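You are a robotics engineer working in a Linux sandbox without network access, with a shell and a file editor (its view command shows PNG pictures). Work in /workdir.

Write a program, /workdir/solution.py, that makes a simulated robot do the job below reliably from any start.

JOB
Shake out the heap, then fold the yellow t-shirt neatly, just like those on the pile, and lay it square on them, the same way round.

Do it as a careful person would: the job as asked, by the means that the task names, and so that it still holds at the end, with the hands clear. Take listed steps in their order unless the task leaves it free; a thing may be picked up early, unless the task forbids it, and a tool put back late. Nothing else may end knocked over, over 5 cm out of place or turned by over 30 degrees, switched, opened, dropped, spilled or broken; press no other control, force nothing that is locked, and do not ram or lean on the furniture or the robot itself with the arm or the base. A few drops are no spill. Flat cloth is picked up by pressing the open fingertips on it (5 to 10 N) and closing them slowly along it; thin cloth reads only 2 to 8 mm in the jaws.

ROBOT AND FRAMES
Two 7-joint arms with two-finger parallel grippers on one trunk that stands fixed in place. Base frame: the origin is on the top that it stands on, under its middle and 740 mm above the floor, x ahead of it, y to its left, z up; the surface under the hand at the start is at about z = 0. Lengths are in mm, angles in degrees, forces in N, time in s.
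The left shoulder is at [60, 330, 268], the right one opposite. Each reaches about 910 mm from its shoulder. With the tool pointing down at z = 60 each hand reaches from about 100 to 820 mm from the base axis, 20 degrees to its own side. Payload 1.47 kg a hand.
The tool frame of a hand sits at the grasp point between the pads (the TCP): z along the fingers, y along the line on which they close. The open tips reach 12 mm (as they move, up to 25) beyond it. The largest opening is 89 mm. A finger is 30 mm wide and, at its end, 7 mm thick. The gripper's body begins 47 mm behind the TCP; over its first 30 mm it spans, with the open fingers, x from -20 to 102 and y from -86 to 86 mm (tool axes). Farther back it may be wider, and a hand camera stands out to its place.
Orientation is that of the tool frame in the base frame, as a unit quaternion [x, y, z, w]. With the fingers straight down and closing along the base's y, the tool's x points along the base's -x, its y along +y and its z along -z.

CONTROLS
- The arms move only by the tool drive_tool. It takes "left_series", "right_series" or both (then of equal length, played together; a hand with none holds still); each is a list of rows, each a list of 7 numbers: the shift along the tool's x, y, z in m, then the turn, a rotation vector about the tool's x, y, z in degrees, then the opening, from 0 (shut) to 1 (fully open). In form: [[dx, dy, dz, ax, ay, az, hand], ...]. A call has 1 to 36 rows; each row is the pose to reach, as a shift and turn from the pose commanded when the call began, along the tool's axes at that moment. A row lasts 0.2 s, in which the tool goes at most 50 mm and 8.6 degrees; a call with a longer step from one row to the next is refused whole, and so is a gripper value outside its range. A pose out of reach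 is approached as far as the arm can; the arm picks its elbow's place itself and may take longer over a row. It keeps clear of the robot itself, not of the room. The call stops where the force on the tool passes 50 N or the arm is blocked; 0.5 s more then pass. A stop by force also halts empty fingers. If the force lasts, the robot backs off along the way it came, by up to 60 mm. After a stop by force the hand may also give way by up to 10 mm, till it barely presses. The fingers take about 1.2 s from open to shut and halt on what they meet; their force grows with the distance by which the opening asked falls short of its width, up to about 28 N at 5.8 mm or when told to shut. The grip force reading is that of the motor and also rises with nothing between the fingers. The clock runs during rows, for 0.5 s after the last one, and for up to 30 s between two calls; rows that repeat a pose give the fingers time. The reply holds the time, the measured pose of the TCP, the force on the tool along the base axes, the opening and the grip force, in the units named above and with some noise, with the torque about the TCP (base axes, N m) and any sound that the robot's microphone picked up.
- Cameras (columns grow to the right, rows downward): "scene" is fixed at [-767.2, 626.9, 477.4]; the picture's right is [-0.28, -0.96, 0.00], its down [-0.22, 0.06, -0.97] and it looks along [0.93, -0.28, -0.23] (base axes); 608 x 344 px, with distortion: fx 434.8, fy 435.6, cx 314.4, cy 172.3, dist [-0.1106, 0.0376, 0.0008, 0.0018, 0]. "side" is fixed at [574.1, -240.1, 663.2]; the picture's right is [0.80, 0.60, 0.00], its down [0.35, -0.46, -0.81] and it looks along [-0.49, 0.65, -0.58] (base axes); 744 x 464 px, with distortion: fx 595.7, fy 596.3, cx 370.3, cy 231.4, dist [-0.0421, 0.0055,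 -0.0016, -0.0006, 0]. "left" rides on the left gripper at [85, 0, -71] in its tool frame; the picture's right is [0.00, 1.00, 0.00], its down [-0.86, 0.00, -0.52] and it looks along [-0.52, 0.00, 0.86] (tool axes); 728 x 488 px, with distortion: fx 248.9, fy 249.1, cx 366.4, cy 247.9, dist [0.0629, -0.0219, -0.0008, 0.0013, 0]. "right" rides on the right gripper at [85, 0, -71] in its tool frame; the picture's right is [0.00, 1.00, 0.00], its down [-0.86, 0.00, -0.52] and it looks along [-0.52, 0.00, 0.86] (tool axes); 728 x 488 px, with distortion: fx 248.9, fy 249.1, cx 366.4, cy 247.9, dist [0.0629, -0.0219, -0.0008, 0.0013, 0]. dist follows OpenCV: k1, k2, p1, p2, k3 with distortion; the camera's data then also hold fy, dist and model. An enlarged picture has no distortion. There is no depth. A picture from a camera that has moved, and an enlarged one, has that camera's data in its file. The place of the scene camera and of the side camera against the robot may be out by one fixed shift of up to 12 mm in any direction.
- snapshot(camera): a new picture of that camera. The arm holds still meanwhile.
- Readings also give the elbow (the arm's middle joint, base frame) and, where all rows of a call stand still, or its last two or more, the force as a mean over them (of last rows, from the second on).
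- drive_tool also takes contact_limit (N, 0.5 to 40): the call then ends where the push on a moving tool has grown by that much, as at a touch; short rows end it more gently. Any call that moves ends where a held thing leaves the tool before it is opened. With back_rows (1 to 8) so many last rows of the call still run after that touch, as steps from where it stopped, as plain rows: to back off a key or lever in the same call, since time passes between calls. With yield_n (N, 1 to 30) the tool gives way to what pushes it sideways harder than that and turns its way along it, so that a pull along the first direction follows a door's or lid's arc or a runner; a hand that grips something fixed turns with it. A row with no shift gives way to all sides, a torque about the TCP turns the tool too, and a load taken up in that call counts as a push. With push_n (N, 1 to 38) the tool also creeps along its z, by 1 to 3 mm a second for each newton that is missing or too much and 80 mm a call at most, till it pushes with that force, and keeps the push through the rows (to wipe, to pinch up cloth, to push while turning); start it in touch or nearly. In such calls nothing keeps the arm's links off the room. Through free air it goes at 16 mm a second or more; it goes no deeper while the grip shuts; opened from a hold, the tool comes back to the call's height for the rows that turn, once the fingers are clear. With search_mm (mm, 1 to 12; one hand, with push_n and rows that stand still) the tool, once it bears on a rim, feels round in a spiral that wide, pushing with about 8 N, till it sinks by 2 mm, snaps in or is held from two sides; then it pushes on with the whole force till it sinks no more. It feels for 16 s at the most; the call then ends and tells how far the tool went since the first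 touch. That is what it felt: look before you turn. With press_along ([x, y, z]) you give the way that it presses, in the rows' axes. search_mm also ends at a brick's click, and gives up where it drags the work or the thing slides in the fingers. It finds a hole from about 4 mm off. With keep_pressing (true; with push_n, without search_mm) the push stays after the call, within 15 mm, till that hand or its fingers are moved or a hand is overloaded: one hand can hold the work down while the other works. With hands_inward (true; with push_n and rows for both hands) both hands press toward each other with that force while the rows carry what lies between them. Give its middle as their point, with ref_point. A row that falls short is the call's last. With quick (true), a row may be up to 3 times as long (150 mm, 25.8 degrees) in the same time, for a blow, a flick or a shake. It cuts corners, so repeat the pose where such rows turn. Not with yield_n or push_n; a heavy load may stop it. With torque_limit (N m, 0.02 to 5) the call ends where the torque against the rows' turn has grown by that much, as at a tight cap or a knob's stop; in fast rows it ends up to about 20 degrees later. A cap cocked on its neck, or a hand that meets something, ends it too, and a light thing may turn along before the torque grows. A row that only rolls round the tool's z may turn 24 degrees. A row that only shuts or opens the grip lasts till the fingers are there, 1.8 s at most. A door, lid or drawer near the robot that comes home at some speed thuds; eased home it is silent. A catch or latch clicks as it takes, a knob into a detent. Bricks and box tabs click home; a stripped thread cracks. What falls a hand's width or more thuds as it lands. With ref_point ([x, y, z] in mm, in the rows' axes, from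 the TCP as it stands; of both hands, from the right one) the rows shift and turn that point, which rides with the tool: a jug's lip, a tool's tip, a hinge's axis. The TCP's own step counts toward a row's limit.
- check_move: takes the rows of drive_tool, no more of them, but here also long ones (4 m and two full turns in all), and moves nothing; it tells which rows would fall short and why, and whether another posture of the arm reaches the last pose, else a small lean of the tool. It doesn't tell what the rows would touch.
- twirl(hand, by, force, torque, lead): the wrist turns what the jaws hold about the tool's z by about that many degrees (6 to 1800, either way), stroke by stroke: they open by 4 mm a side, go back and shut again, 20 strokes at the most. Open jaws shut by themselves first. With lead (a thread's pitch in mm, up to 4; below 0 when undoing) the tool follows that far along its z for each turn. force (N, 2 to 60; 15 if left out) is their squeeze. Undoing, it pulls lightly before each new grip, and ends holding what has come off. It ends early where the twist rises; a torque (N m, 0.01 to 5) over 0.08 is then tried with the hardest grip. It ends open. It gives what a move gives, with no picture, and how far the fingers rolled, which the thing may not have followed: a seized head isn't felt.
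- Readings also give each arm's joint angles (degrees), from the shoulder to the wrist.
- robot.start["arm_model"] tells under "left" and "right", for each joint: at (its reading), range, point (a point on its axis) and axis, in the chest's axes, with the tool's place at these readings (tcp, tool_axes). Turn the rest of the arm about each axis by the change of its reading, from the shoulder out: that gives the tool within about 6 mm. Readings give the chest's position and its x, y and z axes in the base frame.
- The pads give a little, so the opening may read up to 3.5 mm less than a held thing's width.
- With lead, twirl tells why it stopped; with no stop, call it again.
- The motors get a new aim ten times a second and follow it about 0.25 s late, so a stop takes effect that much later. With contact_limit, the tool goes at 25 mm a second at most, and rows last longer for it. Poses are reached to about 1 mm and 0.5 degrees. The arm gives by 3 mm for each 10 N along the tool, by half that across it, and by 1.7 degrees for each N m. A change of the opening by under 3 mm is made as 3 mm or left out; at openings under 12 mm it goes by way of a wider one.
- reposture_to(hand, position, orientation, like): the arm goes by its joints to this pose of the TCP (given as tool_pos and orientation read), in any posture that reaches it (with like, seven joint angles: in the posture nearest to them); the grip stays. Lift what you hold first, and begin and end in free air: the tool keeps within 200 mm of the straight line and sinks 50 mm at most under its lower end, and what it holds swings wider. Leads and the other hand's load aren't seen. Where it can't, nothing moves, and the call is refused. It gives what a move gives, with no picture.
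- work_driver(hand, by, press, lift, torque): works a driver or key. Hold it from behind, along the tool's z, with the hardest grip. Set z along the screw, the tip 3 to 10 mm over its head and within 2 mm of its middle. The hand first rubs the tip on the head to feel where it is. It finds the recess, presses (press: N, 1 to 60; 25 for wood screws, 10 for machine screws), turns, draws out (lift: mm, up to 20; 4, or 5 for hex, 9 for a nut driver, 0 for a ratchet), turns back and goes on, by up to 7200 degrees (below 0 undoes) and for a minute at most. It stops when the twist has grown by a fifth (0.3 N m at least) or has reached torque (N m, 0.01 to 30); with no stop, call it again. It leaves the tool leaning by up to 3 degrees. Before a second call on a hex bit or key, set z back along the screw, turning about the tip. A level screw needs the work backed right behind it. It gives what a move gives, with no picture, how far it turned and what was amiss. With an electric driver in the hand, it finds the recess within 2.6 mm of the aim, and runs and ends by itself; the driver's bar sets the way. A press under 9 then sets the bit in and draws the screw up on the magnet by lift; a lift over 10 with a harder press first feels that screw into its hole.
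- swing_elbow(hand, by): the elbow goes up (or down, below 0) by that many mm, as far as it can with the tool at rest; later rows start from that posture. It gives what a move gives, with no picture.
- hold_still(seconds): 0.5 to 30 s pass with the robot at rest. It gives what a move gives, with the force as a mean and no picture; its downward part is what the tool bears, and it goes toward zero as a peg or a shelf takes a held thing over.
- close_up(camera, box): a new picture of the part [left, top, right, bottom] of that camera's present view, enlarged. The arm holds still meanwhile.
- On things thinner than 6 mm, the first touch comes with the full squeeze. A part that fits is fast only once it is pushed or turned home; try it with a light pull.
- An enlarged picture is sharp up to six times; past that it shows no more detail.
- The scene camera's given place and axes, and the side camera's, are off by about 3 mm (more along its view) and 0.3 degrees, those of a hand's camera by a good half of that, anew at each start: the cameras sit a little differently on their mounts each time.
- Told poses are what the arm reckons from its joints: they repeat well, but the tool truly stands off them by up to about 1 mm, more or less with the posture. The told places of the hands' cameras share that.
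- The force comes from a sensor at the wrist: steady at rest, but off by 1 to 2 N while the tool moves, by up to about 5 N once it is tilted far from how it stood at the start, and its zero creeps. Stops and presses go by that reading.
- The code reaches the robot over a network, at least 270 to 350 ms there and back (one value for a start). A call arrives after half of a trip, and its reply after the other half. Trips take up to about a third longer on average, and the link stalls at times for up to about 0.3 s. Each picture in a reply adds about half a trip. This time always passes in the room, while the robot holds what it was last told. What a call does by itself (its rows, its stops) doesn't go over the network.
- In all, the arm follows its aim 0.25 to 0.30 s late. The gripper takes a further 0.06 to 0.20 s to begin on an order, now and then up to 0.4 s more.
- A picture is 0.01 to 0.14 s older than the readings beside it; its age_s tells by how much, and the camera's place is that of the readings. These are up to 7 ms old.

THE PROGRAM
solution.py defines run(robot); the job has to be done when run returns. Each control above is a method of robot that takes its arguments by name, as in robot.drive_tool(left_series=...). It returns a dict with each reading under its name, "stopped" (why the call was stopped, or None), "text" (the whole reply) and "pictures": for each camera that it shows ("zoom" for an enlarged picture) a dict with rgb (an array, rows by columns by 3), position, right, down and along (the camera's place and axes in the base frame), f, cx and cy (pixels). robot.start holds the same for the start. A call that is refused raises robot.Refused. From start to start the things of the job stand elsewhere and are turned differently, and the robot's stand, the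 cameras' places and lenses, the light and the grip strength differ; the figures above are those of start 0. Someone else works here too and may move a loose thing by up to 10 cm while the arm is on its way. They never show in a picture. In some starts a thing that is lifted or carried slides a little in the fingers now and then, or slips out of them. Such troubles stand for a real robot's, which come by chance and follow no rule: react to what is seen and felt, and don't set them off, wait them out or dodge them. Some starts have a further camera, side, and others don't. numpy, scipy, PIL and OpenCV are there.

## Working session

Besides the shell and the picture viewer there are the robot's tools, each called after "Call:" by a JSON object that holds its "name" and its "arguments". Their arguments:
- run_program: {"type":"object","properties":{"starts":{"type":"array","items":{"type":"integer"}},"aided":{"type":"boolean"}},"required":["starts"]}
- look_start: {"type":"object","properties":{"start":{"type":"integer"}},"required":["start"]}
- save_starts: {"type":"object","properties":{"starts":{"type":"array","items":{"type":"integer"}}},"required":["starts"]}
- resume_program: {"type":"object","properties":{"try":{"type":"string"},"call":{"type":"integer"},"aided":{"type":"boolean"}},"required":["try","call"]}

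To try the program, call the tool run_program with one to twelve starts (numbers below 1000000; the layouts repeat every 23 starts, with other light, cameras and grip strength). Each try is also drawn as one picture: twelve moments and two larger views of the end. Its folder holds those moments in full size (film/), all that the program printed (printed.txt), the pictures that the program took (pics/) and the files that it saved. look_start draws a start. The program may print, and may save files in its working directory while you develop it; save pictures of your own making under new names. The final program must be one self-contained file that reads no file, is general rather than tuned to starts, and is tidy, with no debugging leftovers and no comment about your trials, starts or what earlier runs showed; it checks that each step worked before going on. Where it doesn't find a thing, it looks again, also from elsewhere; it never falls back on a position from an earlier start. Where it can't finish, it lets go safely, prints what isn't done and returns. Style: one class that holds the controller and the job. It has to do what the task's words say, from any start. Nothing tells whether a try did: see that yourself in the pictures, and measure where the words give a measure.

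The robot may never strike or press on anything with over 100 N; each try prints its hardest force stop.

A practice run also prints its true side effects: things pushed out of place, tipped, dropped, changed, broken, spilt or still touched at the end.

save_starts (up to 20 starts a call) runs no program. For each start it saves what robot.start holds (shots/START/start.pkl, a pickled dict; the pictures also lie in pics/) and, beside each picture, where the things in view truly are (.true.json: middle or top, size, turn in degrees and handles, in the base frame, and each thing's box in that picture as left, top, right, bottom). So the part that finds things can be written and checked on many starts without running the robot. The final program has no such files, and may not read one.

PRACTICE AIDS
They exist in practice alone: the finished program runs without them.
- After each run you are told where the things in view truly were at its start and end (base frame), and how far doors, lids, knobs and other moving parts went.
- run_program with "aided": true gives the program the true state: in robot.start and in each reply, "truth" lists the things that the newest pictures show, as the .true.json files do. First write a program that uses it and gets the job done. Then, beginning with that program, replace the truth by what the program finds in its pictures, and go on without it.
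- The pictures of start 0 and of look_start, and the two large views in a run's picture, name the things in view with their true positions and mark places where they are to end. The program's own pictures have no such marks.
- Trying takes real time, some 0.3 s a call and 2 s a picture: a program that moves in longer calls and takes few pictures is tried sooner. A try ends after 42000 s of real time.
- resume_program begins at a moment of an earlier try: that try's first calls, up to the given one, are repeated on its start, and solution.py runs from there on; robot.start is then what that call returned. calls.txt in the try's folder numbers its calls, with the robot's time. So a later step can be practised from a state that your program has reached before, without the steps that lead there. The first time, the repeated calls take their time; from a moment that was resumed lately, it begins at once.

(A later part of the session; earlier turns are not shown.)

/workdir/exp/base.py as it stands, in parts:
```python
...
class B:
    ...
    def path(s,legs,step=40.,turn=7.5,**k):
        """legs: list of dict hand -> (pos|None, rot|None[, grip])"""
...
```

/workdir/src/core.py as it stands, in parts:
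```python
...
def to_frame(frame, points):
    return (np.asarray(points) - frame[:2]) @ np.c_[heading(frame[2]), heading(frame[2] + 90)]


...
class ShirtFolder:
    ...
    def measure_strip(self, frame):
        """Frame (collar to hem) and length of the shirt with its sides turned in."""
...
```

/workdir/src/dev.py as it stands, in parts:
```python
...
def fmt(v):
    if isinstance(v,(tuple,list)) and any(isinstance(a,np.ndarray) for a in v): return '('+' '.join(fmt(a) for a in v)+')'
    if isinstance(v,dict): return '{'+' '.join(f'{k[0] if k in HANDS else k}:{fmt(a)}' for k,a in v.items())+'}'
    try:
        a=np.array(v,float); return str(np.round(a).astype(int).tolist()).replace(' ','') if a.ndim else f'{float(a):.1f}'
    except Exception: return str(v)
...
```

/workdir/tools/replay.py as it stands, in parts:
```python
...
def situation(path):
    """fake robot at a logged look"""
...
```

View /workdir/viz/a.jpg

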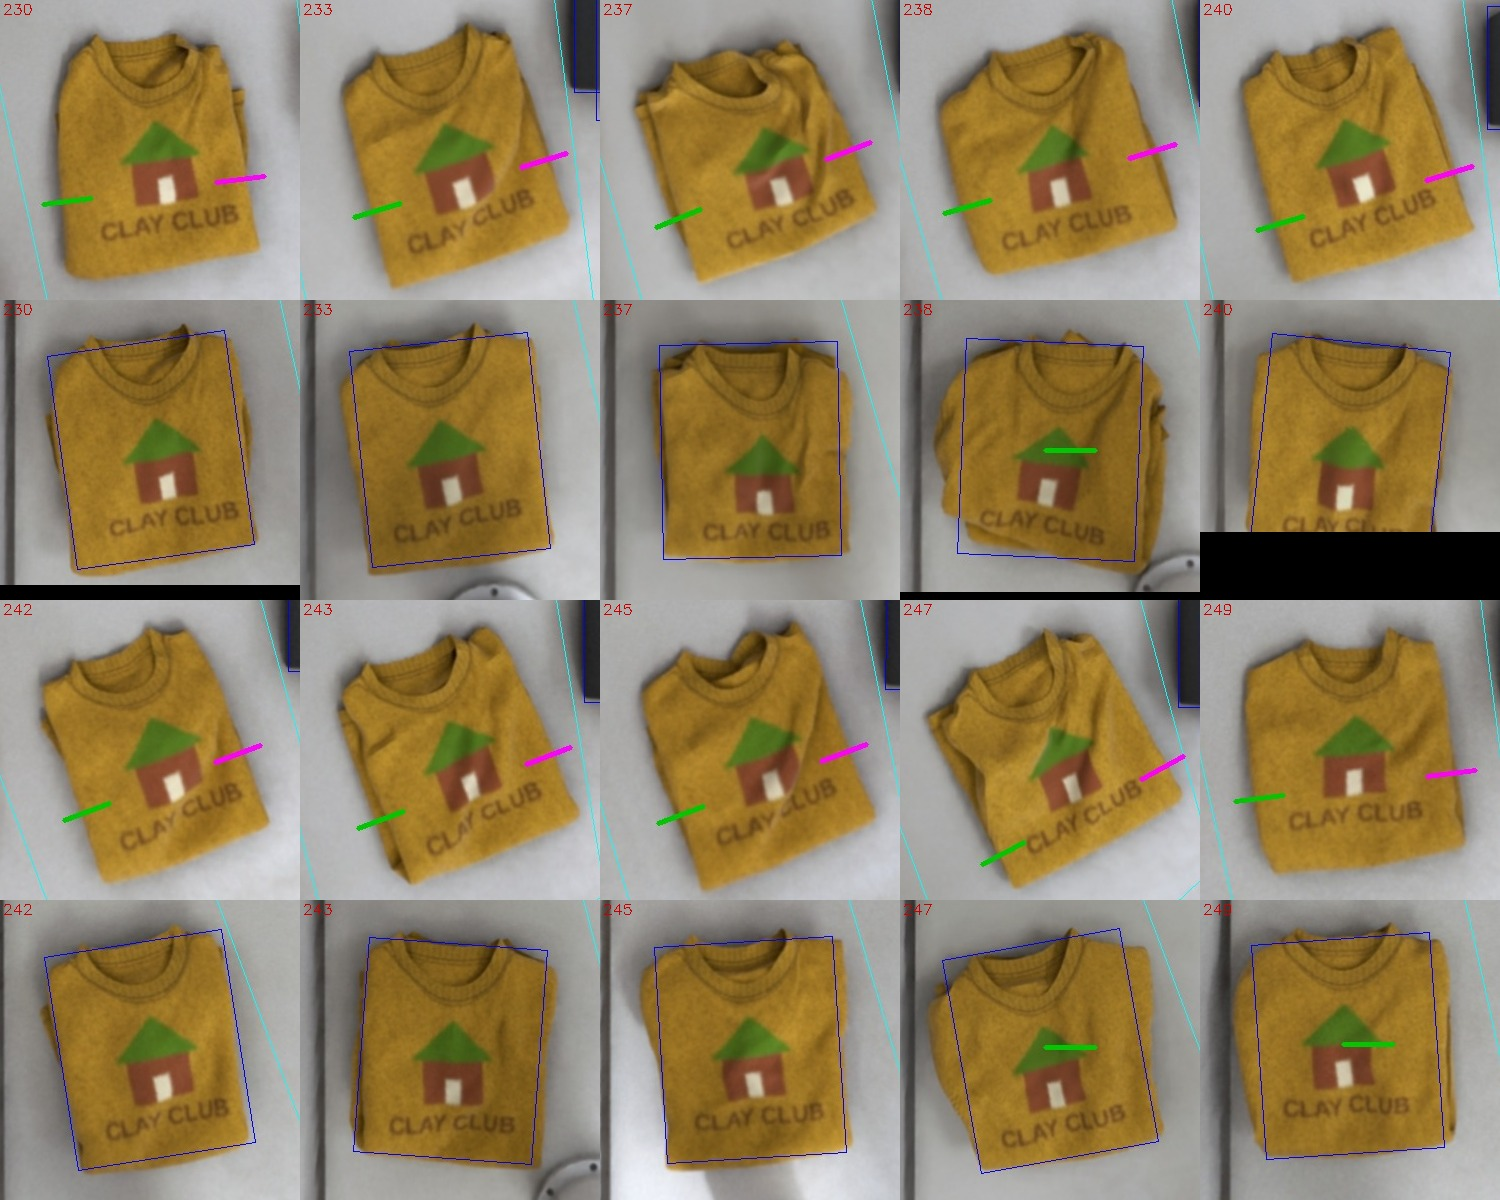

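```bash
cd /workdir; cat > tools/half.py <<'E'
import sys,re,glob; sys.path.insert(0,'/workdir/tools')
from replay import *
for d in sorted(sum((glob.glob(f'/workdir/runs/{r}_start*') for r in sys.argv[1].split(',')),[])):
    L=open(d+'/log.txt').read().split('\n'); tag=None
    for i,l in enumerate(L):
        m=re.search(r'# look (v\d+)',l)
        if m: tag=m[1]
        if '>> fold_in_half' not in l: continue
        f,rec=situation(d.split('/')[-1]+'/'+tag); fl=[x for x in L[:i] if '# flat' in x][-1]; fr=f.measure_strip(np.array(eval(re.search(r'frame=(\[.*?\])',fl)[1]),float))[0]
        out=f"{d[15:17]} {d[23:]} {tag} site{f.site[2]:.0f} strip{fmt(fr)}"
        st=[x for x in L[:i] if '# strip' in x][-1]; a,b=[np.array(eval(x)) for x in re.findall(r'=(\[[-\d,]+\])',st)]; out+=f" w{(a-b)[:3].mean():.0f}/{(a-b)[4:8].mean():.0f}"
        for x in L[i:i+70]:
            m=re.search(r'l(\[.*?\])t(\d+) F\d+ w([\d.]+) r(\[.*?\])t(\d+) F\d+ w([\d.]+).*push_n',x)
            if m and 'pk' not in out: out+=f" L{fmt(to_frame(fr,eval(m[1])[:2]))}t{m[2]}w{m[3]} R{fmt(to_frame(fr,eval(m[4])[:2]))}t{m[5]}w{m[6]}"
            elif m and 'grip' not in out: out+=f" grip {m[3]} {m[6]}"
            m=re.search(r'package frame=(\[.*?\]) size=(\[.*?\]) mark=(\[.*?\])',x)
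            if m: p=eval(m[1]); out+=f" pk{fmt(to_frame(fr,p[:2]))}{p[2]-fr[2]:+.0f} {m[2]} m{m[3]}"
            m=re.search(r'placed jut=(\S+)',x)
            if m: j=np.ravel(eval(m[1])); out+=f" wide{j[1]+j[3]+(10 if '[[' not in m[1] else 0)}"; break
            if 'setback' in x: out+=x.split('setback')[1][:22]; break
        print(out)
E
python3 tools/half.py 048,049
```

```text
48 116 v10 site10 strip[217,261,11] w181/184 L[45,65]t28w5.5 R[41,-62]t7w4.8 pk[229,-7]-1 [234,193] m[-11,-6,-3] grip 5.1 5.1 wide36
48 121 v13 site10 strip[217,257,13] w173/182 L[38,55]t30w3.9 R[48,-68]t7w3.9 pk[228,3]-0 [225,179] m[-10,-4,0] grip 7.3 5.7 wide9
48 123 v13 site14 strip[222,117,18] w175/181 L[51,57]t26w4.3 R[46,-66]t18w9.2 pk[221,-2]+3 [230,185] m[-14,-11,0] no room for the right
48 130 v23 site14 strip[189,-21,21] w176/178 L[48,62]t7w5.2 R[51,-68]t7w4.0 pk[214,-3]+1 [224,181] m[-16,-1,-1] grip 7.6 5.6 stopped in row 5 (lef
48 131 v12 site14 strip[207,142,10] w160/170 L[51,58]t32w3.0 R[43,-57]t29w4.6 pk[212,-7]+7 [217,173] m[-19,-5,-6] grip 6.1 8.7 wide10
48 132 v15 site12 strip[210,248,13] w167/172 L[46,56]t30w8.8 R[50,-63]t7w6.0 pk[229,3]-3 [237,169] m[-12,2,-2] grip 6.4 6.8 wide8
48 133 v10 site10 strip[230,69,10] w170/177 L[51,63]t3w4.8 R[42,-65]t12w5.6 pk[217,0]+2 [221,182] m[-14,-8,-4] grip 4.8 6.8 wide11
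48 135 v12 site14 strip[200,28,16] w176/178 L[49,69]t7w5.1 R[47,-65]t7w4.4 pk[219,0]-0 [228,179] m[-20,1,1] grip 9.1 4.8 wide15
48 136 v13 site10 strip[193,56,11] w166/173 L[39,55]t10w7.9 R[35,-58]t18w3.1 pk[223,7]-3 [225,175] m[-20,-3,-3] grip 7.2 7.9 wide1
49 230 v09 site10 strip[214,291,8] w174/182 L[43,56]t22w3.2 R[56,-69]t7w4.8 pk[237,1]-1 [236,184] m[-15,-9,1] grip 4.4 8.0 wide21
49 232 v12 site12 strip[199,141,14] w166/173 L[55,56]t33w4.8 R[53,-61]t25w3.5 pk[196,3]+4 [197,179] m[-21,-2,-11] the shirt is not fold
49 232 v26 site12 strip[206,178,10] w166/170 L[46,62]t19w0.0 R[45,-62]t29w4.0 the hands would meet 
49 233 v14 site10 strip[200,8,17] w178/176 L[52,67]t3w3.2 R[44,-66]t7w3.6 pk[219,2]+0 [228,182] m[-15,-1,-2] grip 7.2 6.8 wide18
49 237 v15 site14 strip[217,151,16] w168/185 L[45,62]t37w2.4 R[58,-59]t14w4.5 pk[204,-7]+6 [214,188] m[-24,-16,-3] grip 5.6 4.5 wide18
49 238 v13 site14 strip[209,129,17] w166/170 the hands would meet 
49 238 v24 site14 strip[208,147,15] w171/178 L[58,60]t16w2.4 R[29,-57]t29w2.8 pk[217,1]+2 [216,197] m[-17,-1,-6] grip 3.2 8.0 wide53
49 240 v27 site10 strip[216,233,14] w172/178 L[43,58]t28w3.1 R[42,-60]t7w8.0 pk[239,0]+2 [225,184] m[-12,-2,1] grip 7.1 10.1 wide16
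49 242 v16 site18 strip[184,10,22] w167/171 L[45,56]t3w6.8 R[43,-59]t13w5.9 pk[219,-1]-1 [225,171] m[-12,-10,-5] grip 7.2 6.8 wide9
49 243 v12 site12 strip[205,140,15] w173/177 L[54,67]t29w6.5 R[42,-61]t30w5.2 pk[220,-11]+6 [219,187] m[-14,-7,1] grip 7.6 6.8 wide18
49 244 v13 site18 strip[244,30,31] w179/192 L[62,71]t4w5.6 R[50,-59]t7w4.8 pk[212,1]+4 [221,201] m[-18,6,4] the shirt is not fold
49 245 v12 site14 strip[188,26,15] w178/182 L[52,68]t11w4.8 R[44,-64]t14w5.3 pk[229,-2]+6 [227,183] m[-11,-10,-7] grip 7.3 4.0 wide25
49 247 v13 site18 strip[223,211,22] w189/190 L[60,72]t45w4.3 R[50,-60]t28w5.3 pk[213,-7]+6 [212,188] m[-18,-5,-7] grip 5.9 5.9 wide48
49 247 v26 site18 strip[238,218,22] w165/174 the hands would meet 
49 249 v19 site10 strip[210,76,8] w191/186 L[51,73]t17w4.6 R[53,-76]t7w6.5 pk[221,-2]-1 [227,200] m[-6,-3,-9] grip 4.9 8.7 wide37
```

```bash
cd /workdir; python3 tools/folds.py 049 238:1,247:0,249,245,232:0,244,242,237 225 2
```

```text
(no output)
```

View /workdir/viz/a.jpg

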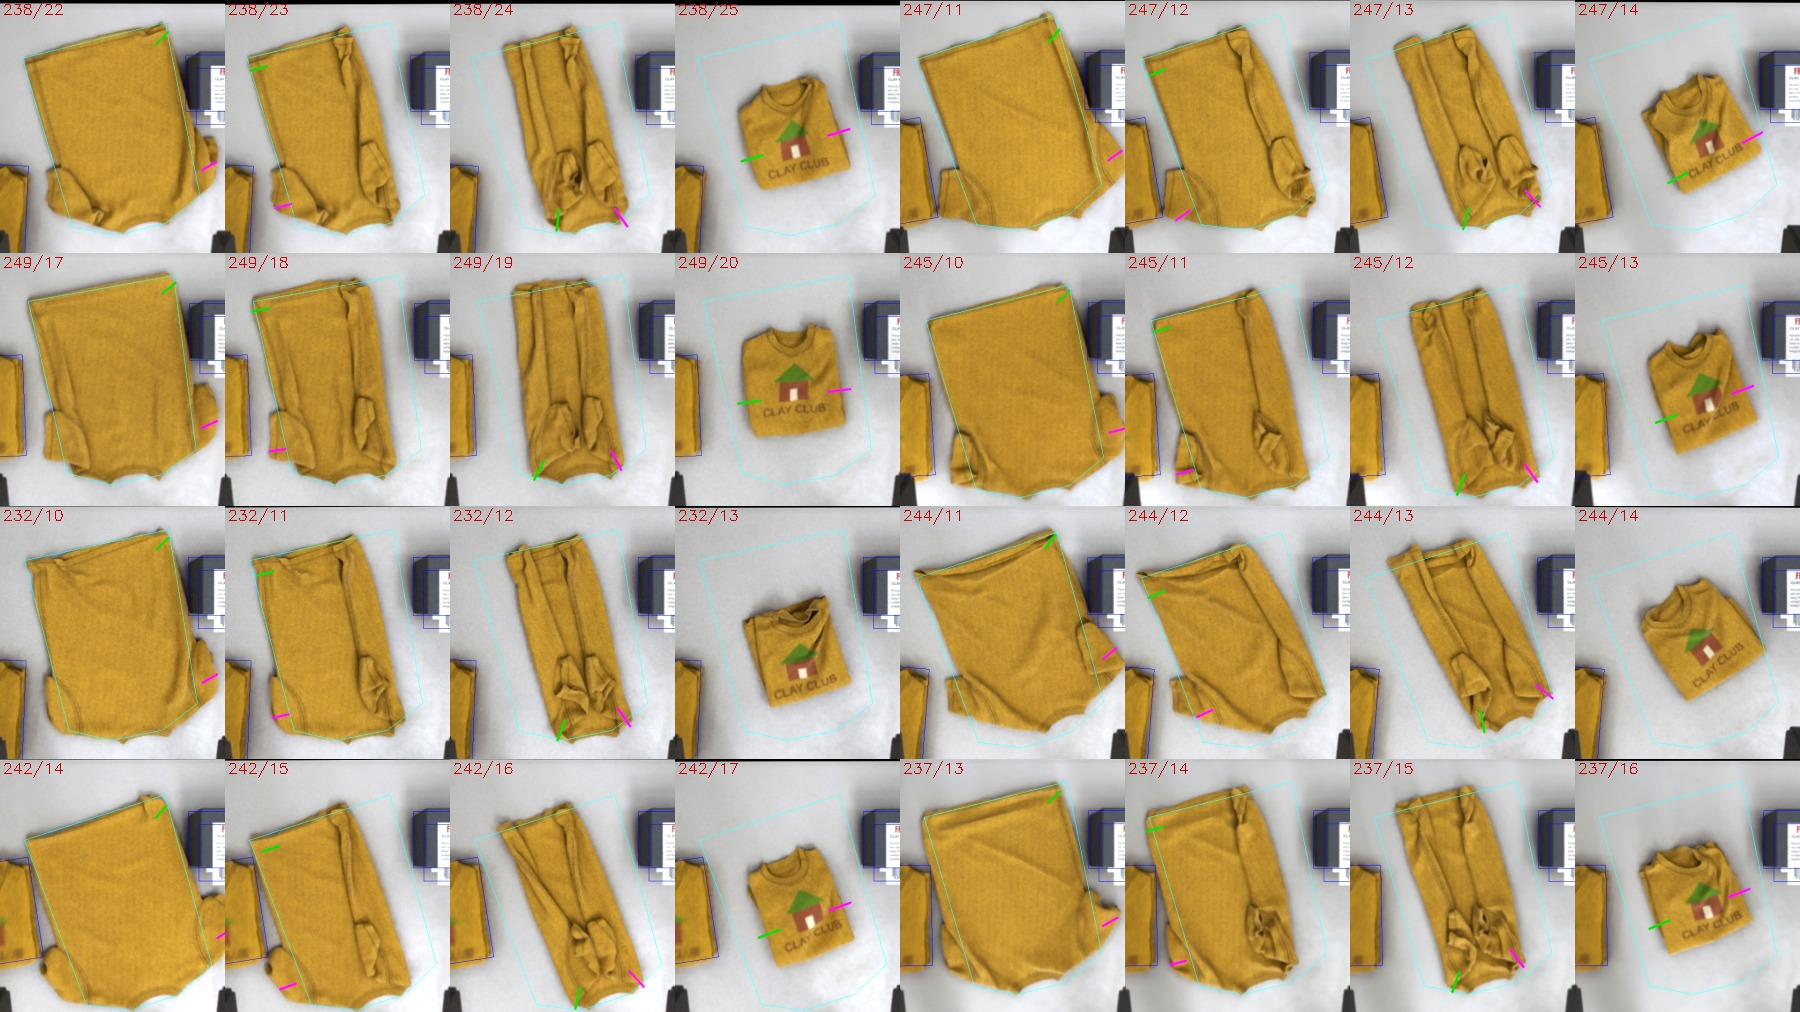

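```bash
cd /workdir; wc -l src/core.py; sed -n 1,330p src/core.py
```

```text
1330 src/core.py
"""Shake out a t-shirt, fold it like those on the pile and lay it on them.

Lengths are in mm, angles in degrees. A frame is (x, y, heading) on the table, with u along
the heading and v to its left. A box is (frame, half sizes, height). A hand is placed by its
fingertips, by the heading of its camera's side and by its lean: the way and the angle by
which the fingers tip from straight down.
"""
import contextlib
import itertools
import time
from types import SimpleNamespace

import cv2
import numpy as np
from scipy.ndimage import binary_dilation, gaussian_filter1d, map_coordinates
from scipy.signal import find_peaks
from scipy.spatial.transform import Rotation

LEFT, RIGHT = HANDS = "left", "right"
SIDE = {LEFT: 1, RIGHT: -1}
OTHER = {LEFT: RIGHT, RIGHT: LEFT}

# The robot.
SHOULDER = {hand: np.array([60.0, 330.0 * SIDE[hand], 268.0]) for hand in HANDS}
UPPER_ARM, FOREARM, WRIST_OFFSET, WRIST_TO_TIP, TCP_TO_TIP = 298.0, 351.0, 76.0, 270.0, 23.0
FULL_OPENING = 89.0
EMPTY_OPENING = 0.8
PINCH_OPENING = 42.0
FINGER_ROOM, COLUMN_ROOM = 42.0, 92.0
PARK = {LEFT: (340, 370, 330), RIGHT: (350, -300, 300)}
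# Spheres that cover a hand: x, y, z from the fingertips, radius, and y per mm of opening.
HAND_SPHERES = np.array([
    (0, 5, -18, 16, 0.5), (0, -5, -18, 16, -0.5), (0, 24, -70, 20, 0.5), (0, -24, -70, 20, -0.5),
    (84, 0, -88, 28, 0), (-52, 0, -122, 28, 0), (-52, 0, -150, 28, 0), (0, 0, -100, 40, 0),
    (0, 0, -145, 42, 0), (0, 0, -190, 50, 0), (0, 0, -235, 55, 0), (0, 0, -280, 55, 0)])
FINGERS, HAND_PARTS = 2, len(HAND_SPHERES)
RADII = np.r_[HAND_SPHERES[:, 3], 60, 55, 55, 70, 115, 115, 60, 60, 65, 65, 65]
ELBOW = HAND_PARTS + 5
ARM_MARGINS = np.where(np.arange(len(RADII)) < HAND_PARTS, 12, 28)
LEANS = np.array([lean for lean in itertools.product(range(-65, 66, 5), repeat=2)
                  if np.hypot(*lean) <= 66], float)
# Headings of a camera's side against the ridge of cloth between the hands, the best first.
RIDGE_TURNS = 0, -45, 45, -90, 90, -20, 20, -70, 70

# A t-shirt, roughly; the folds go by what is measured.
SHIRT_LENGTH, HEM_WIDTH, HEM_TO_PRINT = 415.0, 315.0, 290.0
# How far the hem is drawn along while the collar end is lifted for the last fold.
HEM_DRAG = 152.0
# No further shake is begun after this many seconds.
PATIENCE = 36000

# Top views have one pixel to the mm: column and row are x and y from this corner.
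MAP_CORNER, MAP_SIZE = np.array([0, -400]), (820, 1250)


def heading(angle):
    return np.array([np.cos(np.radians(angle)), np.sin(np.radians(angle))])


def bearing(vector):
    return float(np.degrees(np.arctan2(vector[1], vector[0])))


def wrap(angle):
    return (angle + 180) % 360 - 180


def ridge_heading(left, right):
    return 80 + wrap(bearing(left - right) - 80)


def length(vectors):
    return np.linalg.norm(vectors, axis=-1)


def to_base(frame, points):
    return frame[:2] + np.asarray(points) @ [heading(frame[2]), heading(frame[2] + 90)]


def to_frame(frame, points):
    return (np.asarray(points) - frame[:2]) @ np.c_[heading(frame[2]), heading(frame[2] + 90)]


def spot(frame, u, v, z):
    return np.append(to_base(frame, (u, v)), z)


def box_gap(box, points):
    """Distance of 3D points from a box that stands on the table; below zero inside it."""
    frame, half, height = box
    beyond = np.concatenate([np.abs(to_frame(frame, points[..., :2])) - half,
                             points[..., 2:] - height], axis=-1)
    return length(np.maximum(beyond, 0)) + np.minimum(beyond.max(axis=-1), 0)


def tool_rotation(lean, camera):
    tipping = np.asarray(lean, float) @ [[0, -1, 0], [1, 0, 0]]
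    upright = Rotation.from_euler("xz", [180, camera], degrees=True)
    return Rotation.from_rotvec(tipping, degrees=True) * upright


class ShirtFolder:
    class Setback(Exception):
        """A step did not come out as it should."""

    def __init__(self, robot):
        self.robot = robot
        self.state = robot.start
        self.opening = {hand: self.width(hand) for hand in HANDS}
        self.aim = {hand: (np.zeros(2), 0.0) for hand in HANDS}
        self.held = set()
        self.table_end = np.array([np.inf, np.inf])
        self.obstacles = []
        self.pile = self.pile_print = self.site = None
        self.shirt = self.outline = self.shade = self.shirt_print = self.prints = None
        self.last_held, self.missed = [], []
        self.on_pile = False
        self.deadline = time.monotonic() + PATIENCE

    # ---------------------------------------------------------------- arm model

    def width(self, hand):
        return self.state[hand + "_gripper_width"]

    def pose(self, hand):
        rotation = Rotation.from_quat(self.state[hand + "_orientation"])
        return self.state[hand + "_tool_pos"] + rotation.apply([0, 0, TCP_TO_TIP]), rotation

    def tip(self, hand):
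        return self.pose(hand)[0]

    def lean(self, hand):
        along = self.pose(hand)[1].apply([0, 0, 1])
        return bearing((-along[2], length(along[:2]))) * heading(bearing(along))

    def spheres(self, hand, tip, rotation, opening=None):
        """Centres of the spheres round hand and arm (elbow up), and the wrist's distance."""
        axes = rotation.as_matrix().reshape(-1, 3, 3)
        opening = self.opening[hand] if opening is None else opening
        local = HAND_SPHERES[:, :3] + np.outer(HAND_SPHERES[:, 4] * opening, [0, 1, 0])
        parts = np.reshape(tip, (-1, 1, 3)) + np.einsum("nij,kj->nki", axes, local)
        along = axes[:, :, 2]
        flange = tip - WRIST_TO_TIP * along - SHOULDER[hand]
        radial = flange * [1, 1, 0] / length(flange[:, :2])[:, None]
        outward = radial - along * (radial * along).sum(axis=1, keepdims=True)
        wrist = flange - WRIST_OFFSET * outward / length(outward)[:, None]
        reach = length(wrist)[:, None]
        upward = (wrist * radial).sum(axis=1, keepdims=True) * [0, 0, 1] - wrist[:, 2:] * radial
        share = np.clip((UPPER_ARM**2 - FOREARM**2 + reach**2) / (2 * reach), -UPPER_ARM, UPPER_ARM)
        elbow = (share * wrist + np.sqrt(UPPER_ARM**2 - share**2) * upward) / reach
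        arm = [wrist + part * (elbow - wrist) for part in (0, 0.25, 0.5, 0.75, 1)]
        # The arm picks its elbow's place itself, farthest out when the fingers tip inward.
        inward = -SIDE[hand] * np.cross(radial, along)[:, 2]
        stray = 12 + length(elbow[:, :2]) / 4 + 250 * np.maximum(inward - 0.4, 0)
        stray += 550 * np.maximum(inward, 0) * np.maximum((radial * along).sum(axis=1) - 0.3, 0)
        arm += [elbow + np.outer(stray, [0, SIDE[hand], 0])]
        arm += [elbow * part for part in (0.67, 0.33, 0)]
        arm += [np.broadcast_to([0, 0, drop], elbow.shape) for drop in (-100, -200)]
        return np.concatenate([parts, SHOULDER[hand] + np.stack(arm, axis=1)], axis=1), reach[:, 0]

    def room_gaps(self, centres):
        """How far each sphere is from the walls, the table and the things on it."""
        gaps = (self.table_end + (4, 0) - centres[..., :2]).min(axis=-1)
        gaps[:, FINGERS:] = np.minimum(gaps[:, FINGERS:], centres[:, FINGERS:, 2])
        for box in self.obstacles:
            gaps = np.minimum(gaps, box_gap(box, centres) - 5)
        if self.pile is not None:
            gaps[:, FINGERS:] = np.minimum(gaps, box_gap(self.pile, centres))[:, FINGERS:]
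        gaps[:, :FINGERS] += 6
        return gaps - RADII

    def lack(self, hand, tips, rotations, other, opening=None, spare=0):
        """By how much poses miss their reach and their distance from the room and the robot."""
        centres, reach = self.spheres(hand, tips, rotations, opening)
        own = length(centres[:, FINGERS:HAND_PARTS, None] - centres[:, None, -4:])
        own = (own - RADII[-4:]).min(axis=2) - RADII[FINGERS:HAND_PARTS]
        gaps = self.room_gaps(centres) - spare
        lack = np.maximum(8 - gaps, 0).sum(axis=1) + 3 * np.maximum(4 - gaps[:, :HAND_PARTS], 0).max(axis=1)
        lack += np.maximum(spare + 10 - own, 0).sum(axis=1) / 2
        lack += 2 * np.maximum(reach - 628, 0) + np.maximum(185 - reach, 0)
        if other is not None:
            other = self.spheres(OTHER[hand], *other, opening)[0][0]
            apart = length(centres[:, :-4, None] - other) - RADII - RADII[:-4, None] - spare
            lack += (np.maximum(ARM_MARGINS, ARM_MARGINS[:-4, None]) - apart).max(axis=(1, 2)).clip(0)
        return lack

    def choose_lean(self, hand, goal, other=None, level=False):
        """The lean nearest to the goal's that is in reach and clear of all, and its cost."""
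        tip, wish, camera = goal
        leans = wish + LEANS
        lack = self.lack(hand, tip, tool_rotation(leans, camera), other, PINCH_OPENING if level else None)
        cost = length(LEANS) + 3 * lack + 5 * np.maximum(length(leans) - 70, 0)
        if level:
            cost += 3 * np.abs(LEANS @ heading(camera + 90))
        best = cost.argmin()
        return leans[best], cost[best]

    def plan(self, goals, level=False):
        """Poses for goals {hand: (tip, wished lean, camera)} that suit each other."""
        poses = {hand: self.pose(hand) for hand in HANDS if hand not in goals}
        for hand in list(goals) if len(goals) == 1 else (LEFT, RIGHT, LEFT):
            lean, _ = self.choose_lean(hand, goals[hand], poses.get(OTHER[hand]), level)
            poses[hand] = goals[hand][0], tool_rotation(lean, goals[hand][2])
        return {hand: poses[hand] for hand in goals}

    @staticmethod
    def posture(hand, tip, rotation):
        """Joint angles that reach a pose with the elbow up and the arm in one plane."""
        along = rotation.apply([0, 0, 1])
        flange = tip - WRIST_TO_TIP * along - SHOULDER[hand]
        way = bearing(flange)
        pitch = bearing((-along[2], along[:2] @ heading(way)))
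        wrist = (length(flange[:2]), flange[2]) - WRIST_OFFSET * heading(pitch)
        bend = (wrist @ wrist - UPPER_ARM**2 - FOREARM**2) / (2 * UPPER_ARM * FOREARM)
        bend = np.degrees(np.arccos(np.clip(bend, -1, 1)))
        shoulder = bearing(wrist[::-1]) - bearing((UPPER_ARM, 0) + FOREARM * heading(bend)) - 10
        elbow = bend + 23
        roll = bearing((tool_rotation(pitch * heading(way), way).inv() * rotation).apply([1, 0, 0]))
        side = SIDE[hand]
        angles = -side * way, shoulder, 0, elbow, 0, 180 - pitch - shoulder - elbow, -side * roll
        return [float(angle) for angle in angles]

    # ---------------------------------------------------------------- moving

    def call(self, control, **arguments):
        try:
            reply = getattr(self.robot, control)(**arguments)
        except self.robot.Refused as refusal:
            raise self.Setback(f"{control} was refused: {refusal}") from None
        if "left_tool_pos" in reply:
            self.state = reply
        for hand in sorted(self.held):
            if self.width(hand) < EMPTY_OPENING:
                raise self.Setback(f"the cloth slipped from the {hand} hand")
        return reply

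    def glide(self, stops, pace=45.0, **options):
        """Go straight through stops {hand: (tip, rotation, opening)}; True if a touch ended it."""
        poses = {hand: self.pose(hand) for hand in stops[0]}
        rows = []
        for stop in stops:
            turns = {hand: (poses[hand][1].inv() * stop[hand][1]).as_rotvec() for hand in stop}
            count = max(max(length(stop[hand][0] - poses[hand][0]) / pace,
                            np.degrees(length(turns[hand])) / 8) for hand in stop)
            for part in np.linspace(0, 1, max(int(np.ceil(count)), 1) + 1)[1:]:
                rows.append({hand: (tip + part * (stop[hand][0] - tip),
                                    rotation * Rotation.from_rotvec(part * turns[hand]),
                                    stop[hand][2]) for hand, (tip, rotation) in poses.items()})
            poses = {hand: stop[hand][:2] for hand in stop}
        self.guard(rows)
        for first in range(0, len(rows), 36):
            part = rows[first:first + 36]
            series = {hand + "_series": self.series(hand, part) for hand in poses}
            self.opening.update({hand: part[-1][hand][2] for hand in poses})
            stopped = self.call("drive_tool", **series, **options)["stopped"]
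            if stopped and "contact_limit" in options:
                return True
            if stopped:
                raise self.Setback(stopped)
            for hand in poses:
                if "push_n" not in options and length(self.tip(hand) - part[-1][hand][0]) > 15:
                    raise self.Setback(f"the {hand} hand fell short")
        return False

    def series(self, hand, rows):
        start = np.array(self.state[hand + "_tool_pos"])
        back = self.pose(hand)[1].inv()
        return [[*(back.apply(tip - rotation.apply([0, 0, TCP_TO_TIP]) - start) / 1000).tolist(),
                 *(back * rotation).as_rotvec(degrees=True).tolist(),
                 float(np.clip(opening / FULL_OPENING, 0, 1))]
                for tip, rotation, opening in (row[hand] for row in rows)]

    def guard(self, rows):
        """Refuse rows that would take a hand into the other, a wall, the table or a thing on it."""
        parts = {}
        for hand in HANDS:
            tips, rotations = zip(self.pose(hand), *(row[hand][:2] for row in rows if hand in row))
            centres, _ = self.spheres(hand, np.array(tips), Rotation.concatenate(rotations))
            gaps = self.room_gaps(centres)
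            gaps = np.minimum(gaps[:, :HAND_PARTS].min(axis=1), gaps[:, ELBOW] + 30)
            if gaps.min() < min(gaps[0] - 2, -1):
                raise self.Setback(f"no room for the {hand} arm")
            parts[hand] = centres[:, :HAND_PARTS]
        gaps = length(parts[LEFT][:, :, None] - parts[RIGHT][:, None]) - RADII[:HAND_PARTS]
        gaps = (gaps.min(axis=2) - RADII[:HAND_PARTS]).min(axis=1)
        if gaps.min() < min(gaps[0] - 2, -5):
            raise self.Setback("the hands would meet")

    def goal(self, hand, tip, lean=(0, 0), camera=None):
        camera = self.aim[hand][1] if camera is None else camera
        return np.array(tip, float), np.array(lean, float), float(camera)

    def move(self, *stops, pace=45.0, **options):
        """Go through stops {hand: (tip[, lean[, camera]])}, leaning the hands as they need."""
        last = {hand: (self.tip(hand), self.lean(hand), self.aim[hand][1]) for hand in stops[0]}
        poses = []
        for stop in stops:
            goals = {hand: self.goal(hand, *stop[hand]) for hand in stop}
            count = max(length(np.atleast_1d(b - a)) / step for hand in stop
                        for a, b, step in zip(last[hand], goals[hand], (110, 12, 45)))
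            for part in np.linspace(0, 1, max(int(np.ceil(count)), 1) + 1)[1:]:
                between = {hand: [a + part * (b - a) for a, b in zip(last[hand], goals[hand])]
                           for hand in stop}
                poses.append({hand: (*pose, self.opening[hand])
                              for hand, pose in self.plan(between).items()})
            self.aim.update({hand: goal[1:] for hand, goal in goals.items()})
            last = goals
        return self.glide(poses, pace, **options)

    def nudge(self, *shifts, opening=None, pace=45.0, **options):
        """Go through shifts {hand: vector} from where the hands are, without turning them."""
        stops = [{hand: (self.tip(hand) + vector, self.pose(hand)[1],
                         self.opening[hand] if opening is None else opening)
                  for hand, vector in shift.items()} for shift in shifts]
        return self.glide(stops, pace, **options)

    def travel(self, goals):
        """Take empty hands through free air to goals, which also straightens their arms."""
        for hand, (tip, rotation) in self.plan(goals).items():
            now, turned = self.pose(hand)
            if length(tip - now) < 3 and (turned.inv() * rotation).magnitude() < 0.03:
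                continue
            self.call("reposture_to", hand=hand, orientation=rotation.as_quat().tolist(),
                      position=(tip - rotation.apply([0, 0, TCP_TO_TIP])).tolist(),
                      like=self.posture(hand, tip, rotation))
            self.aim[hand] = goals[hand][1:]
            if length(self.tip(hand) - tip) > 15:
                raise self.Setback(f"the {hand} hand fell short")

    def park(self, hand):
```

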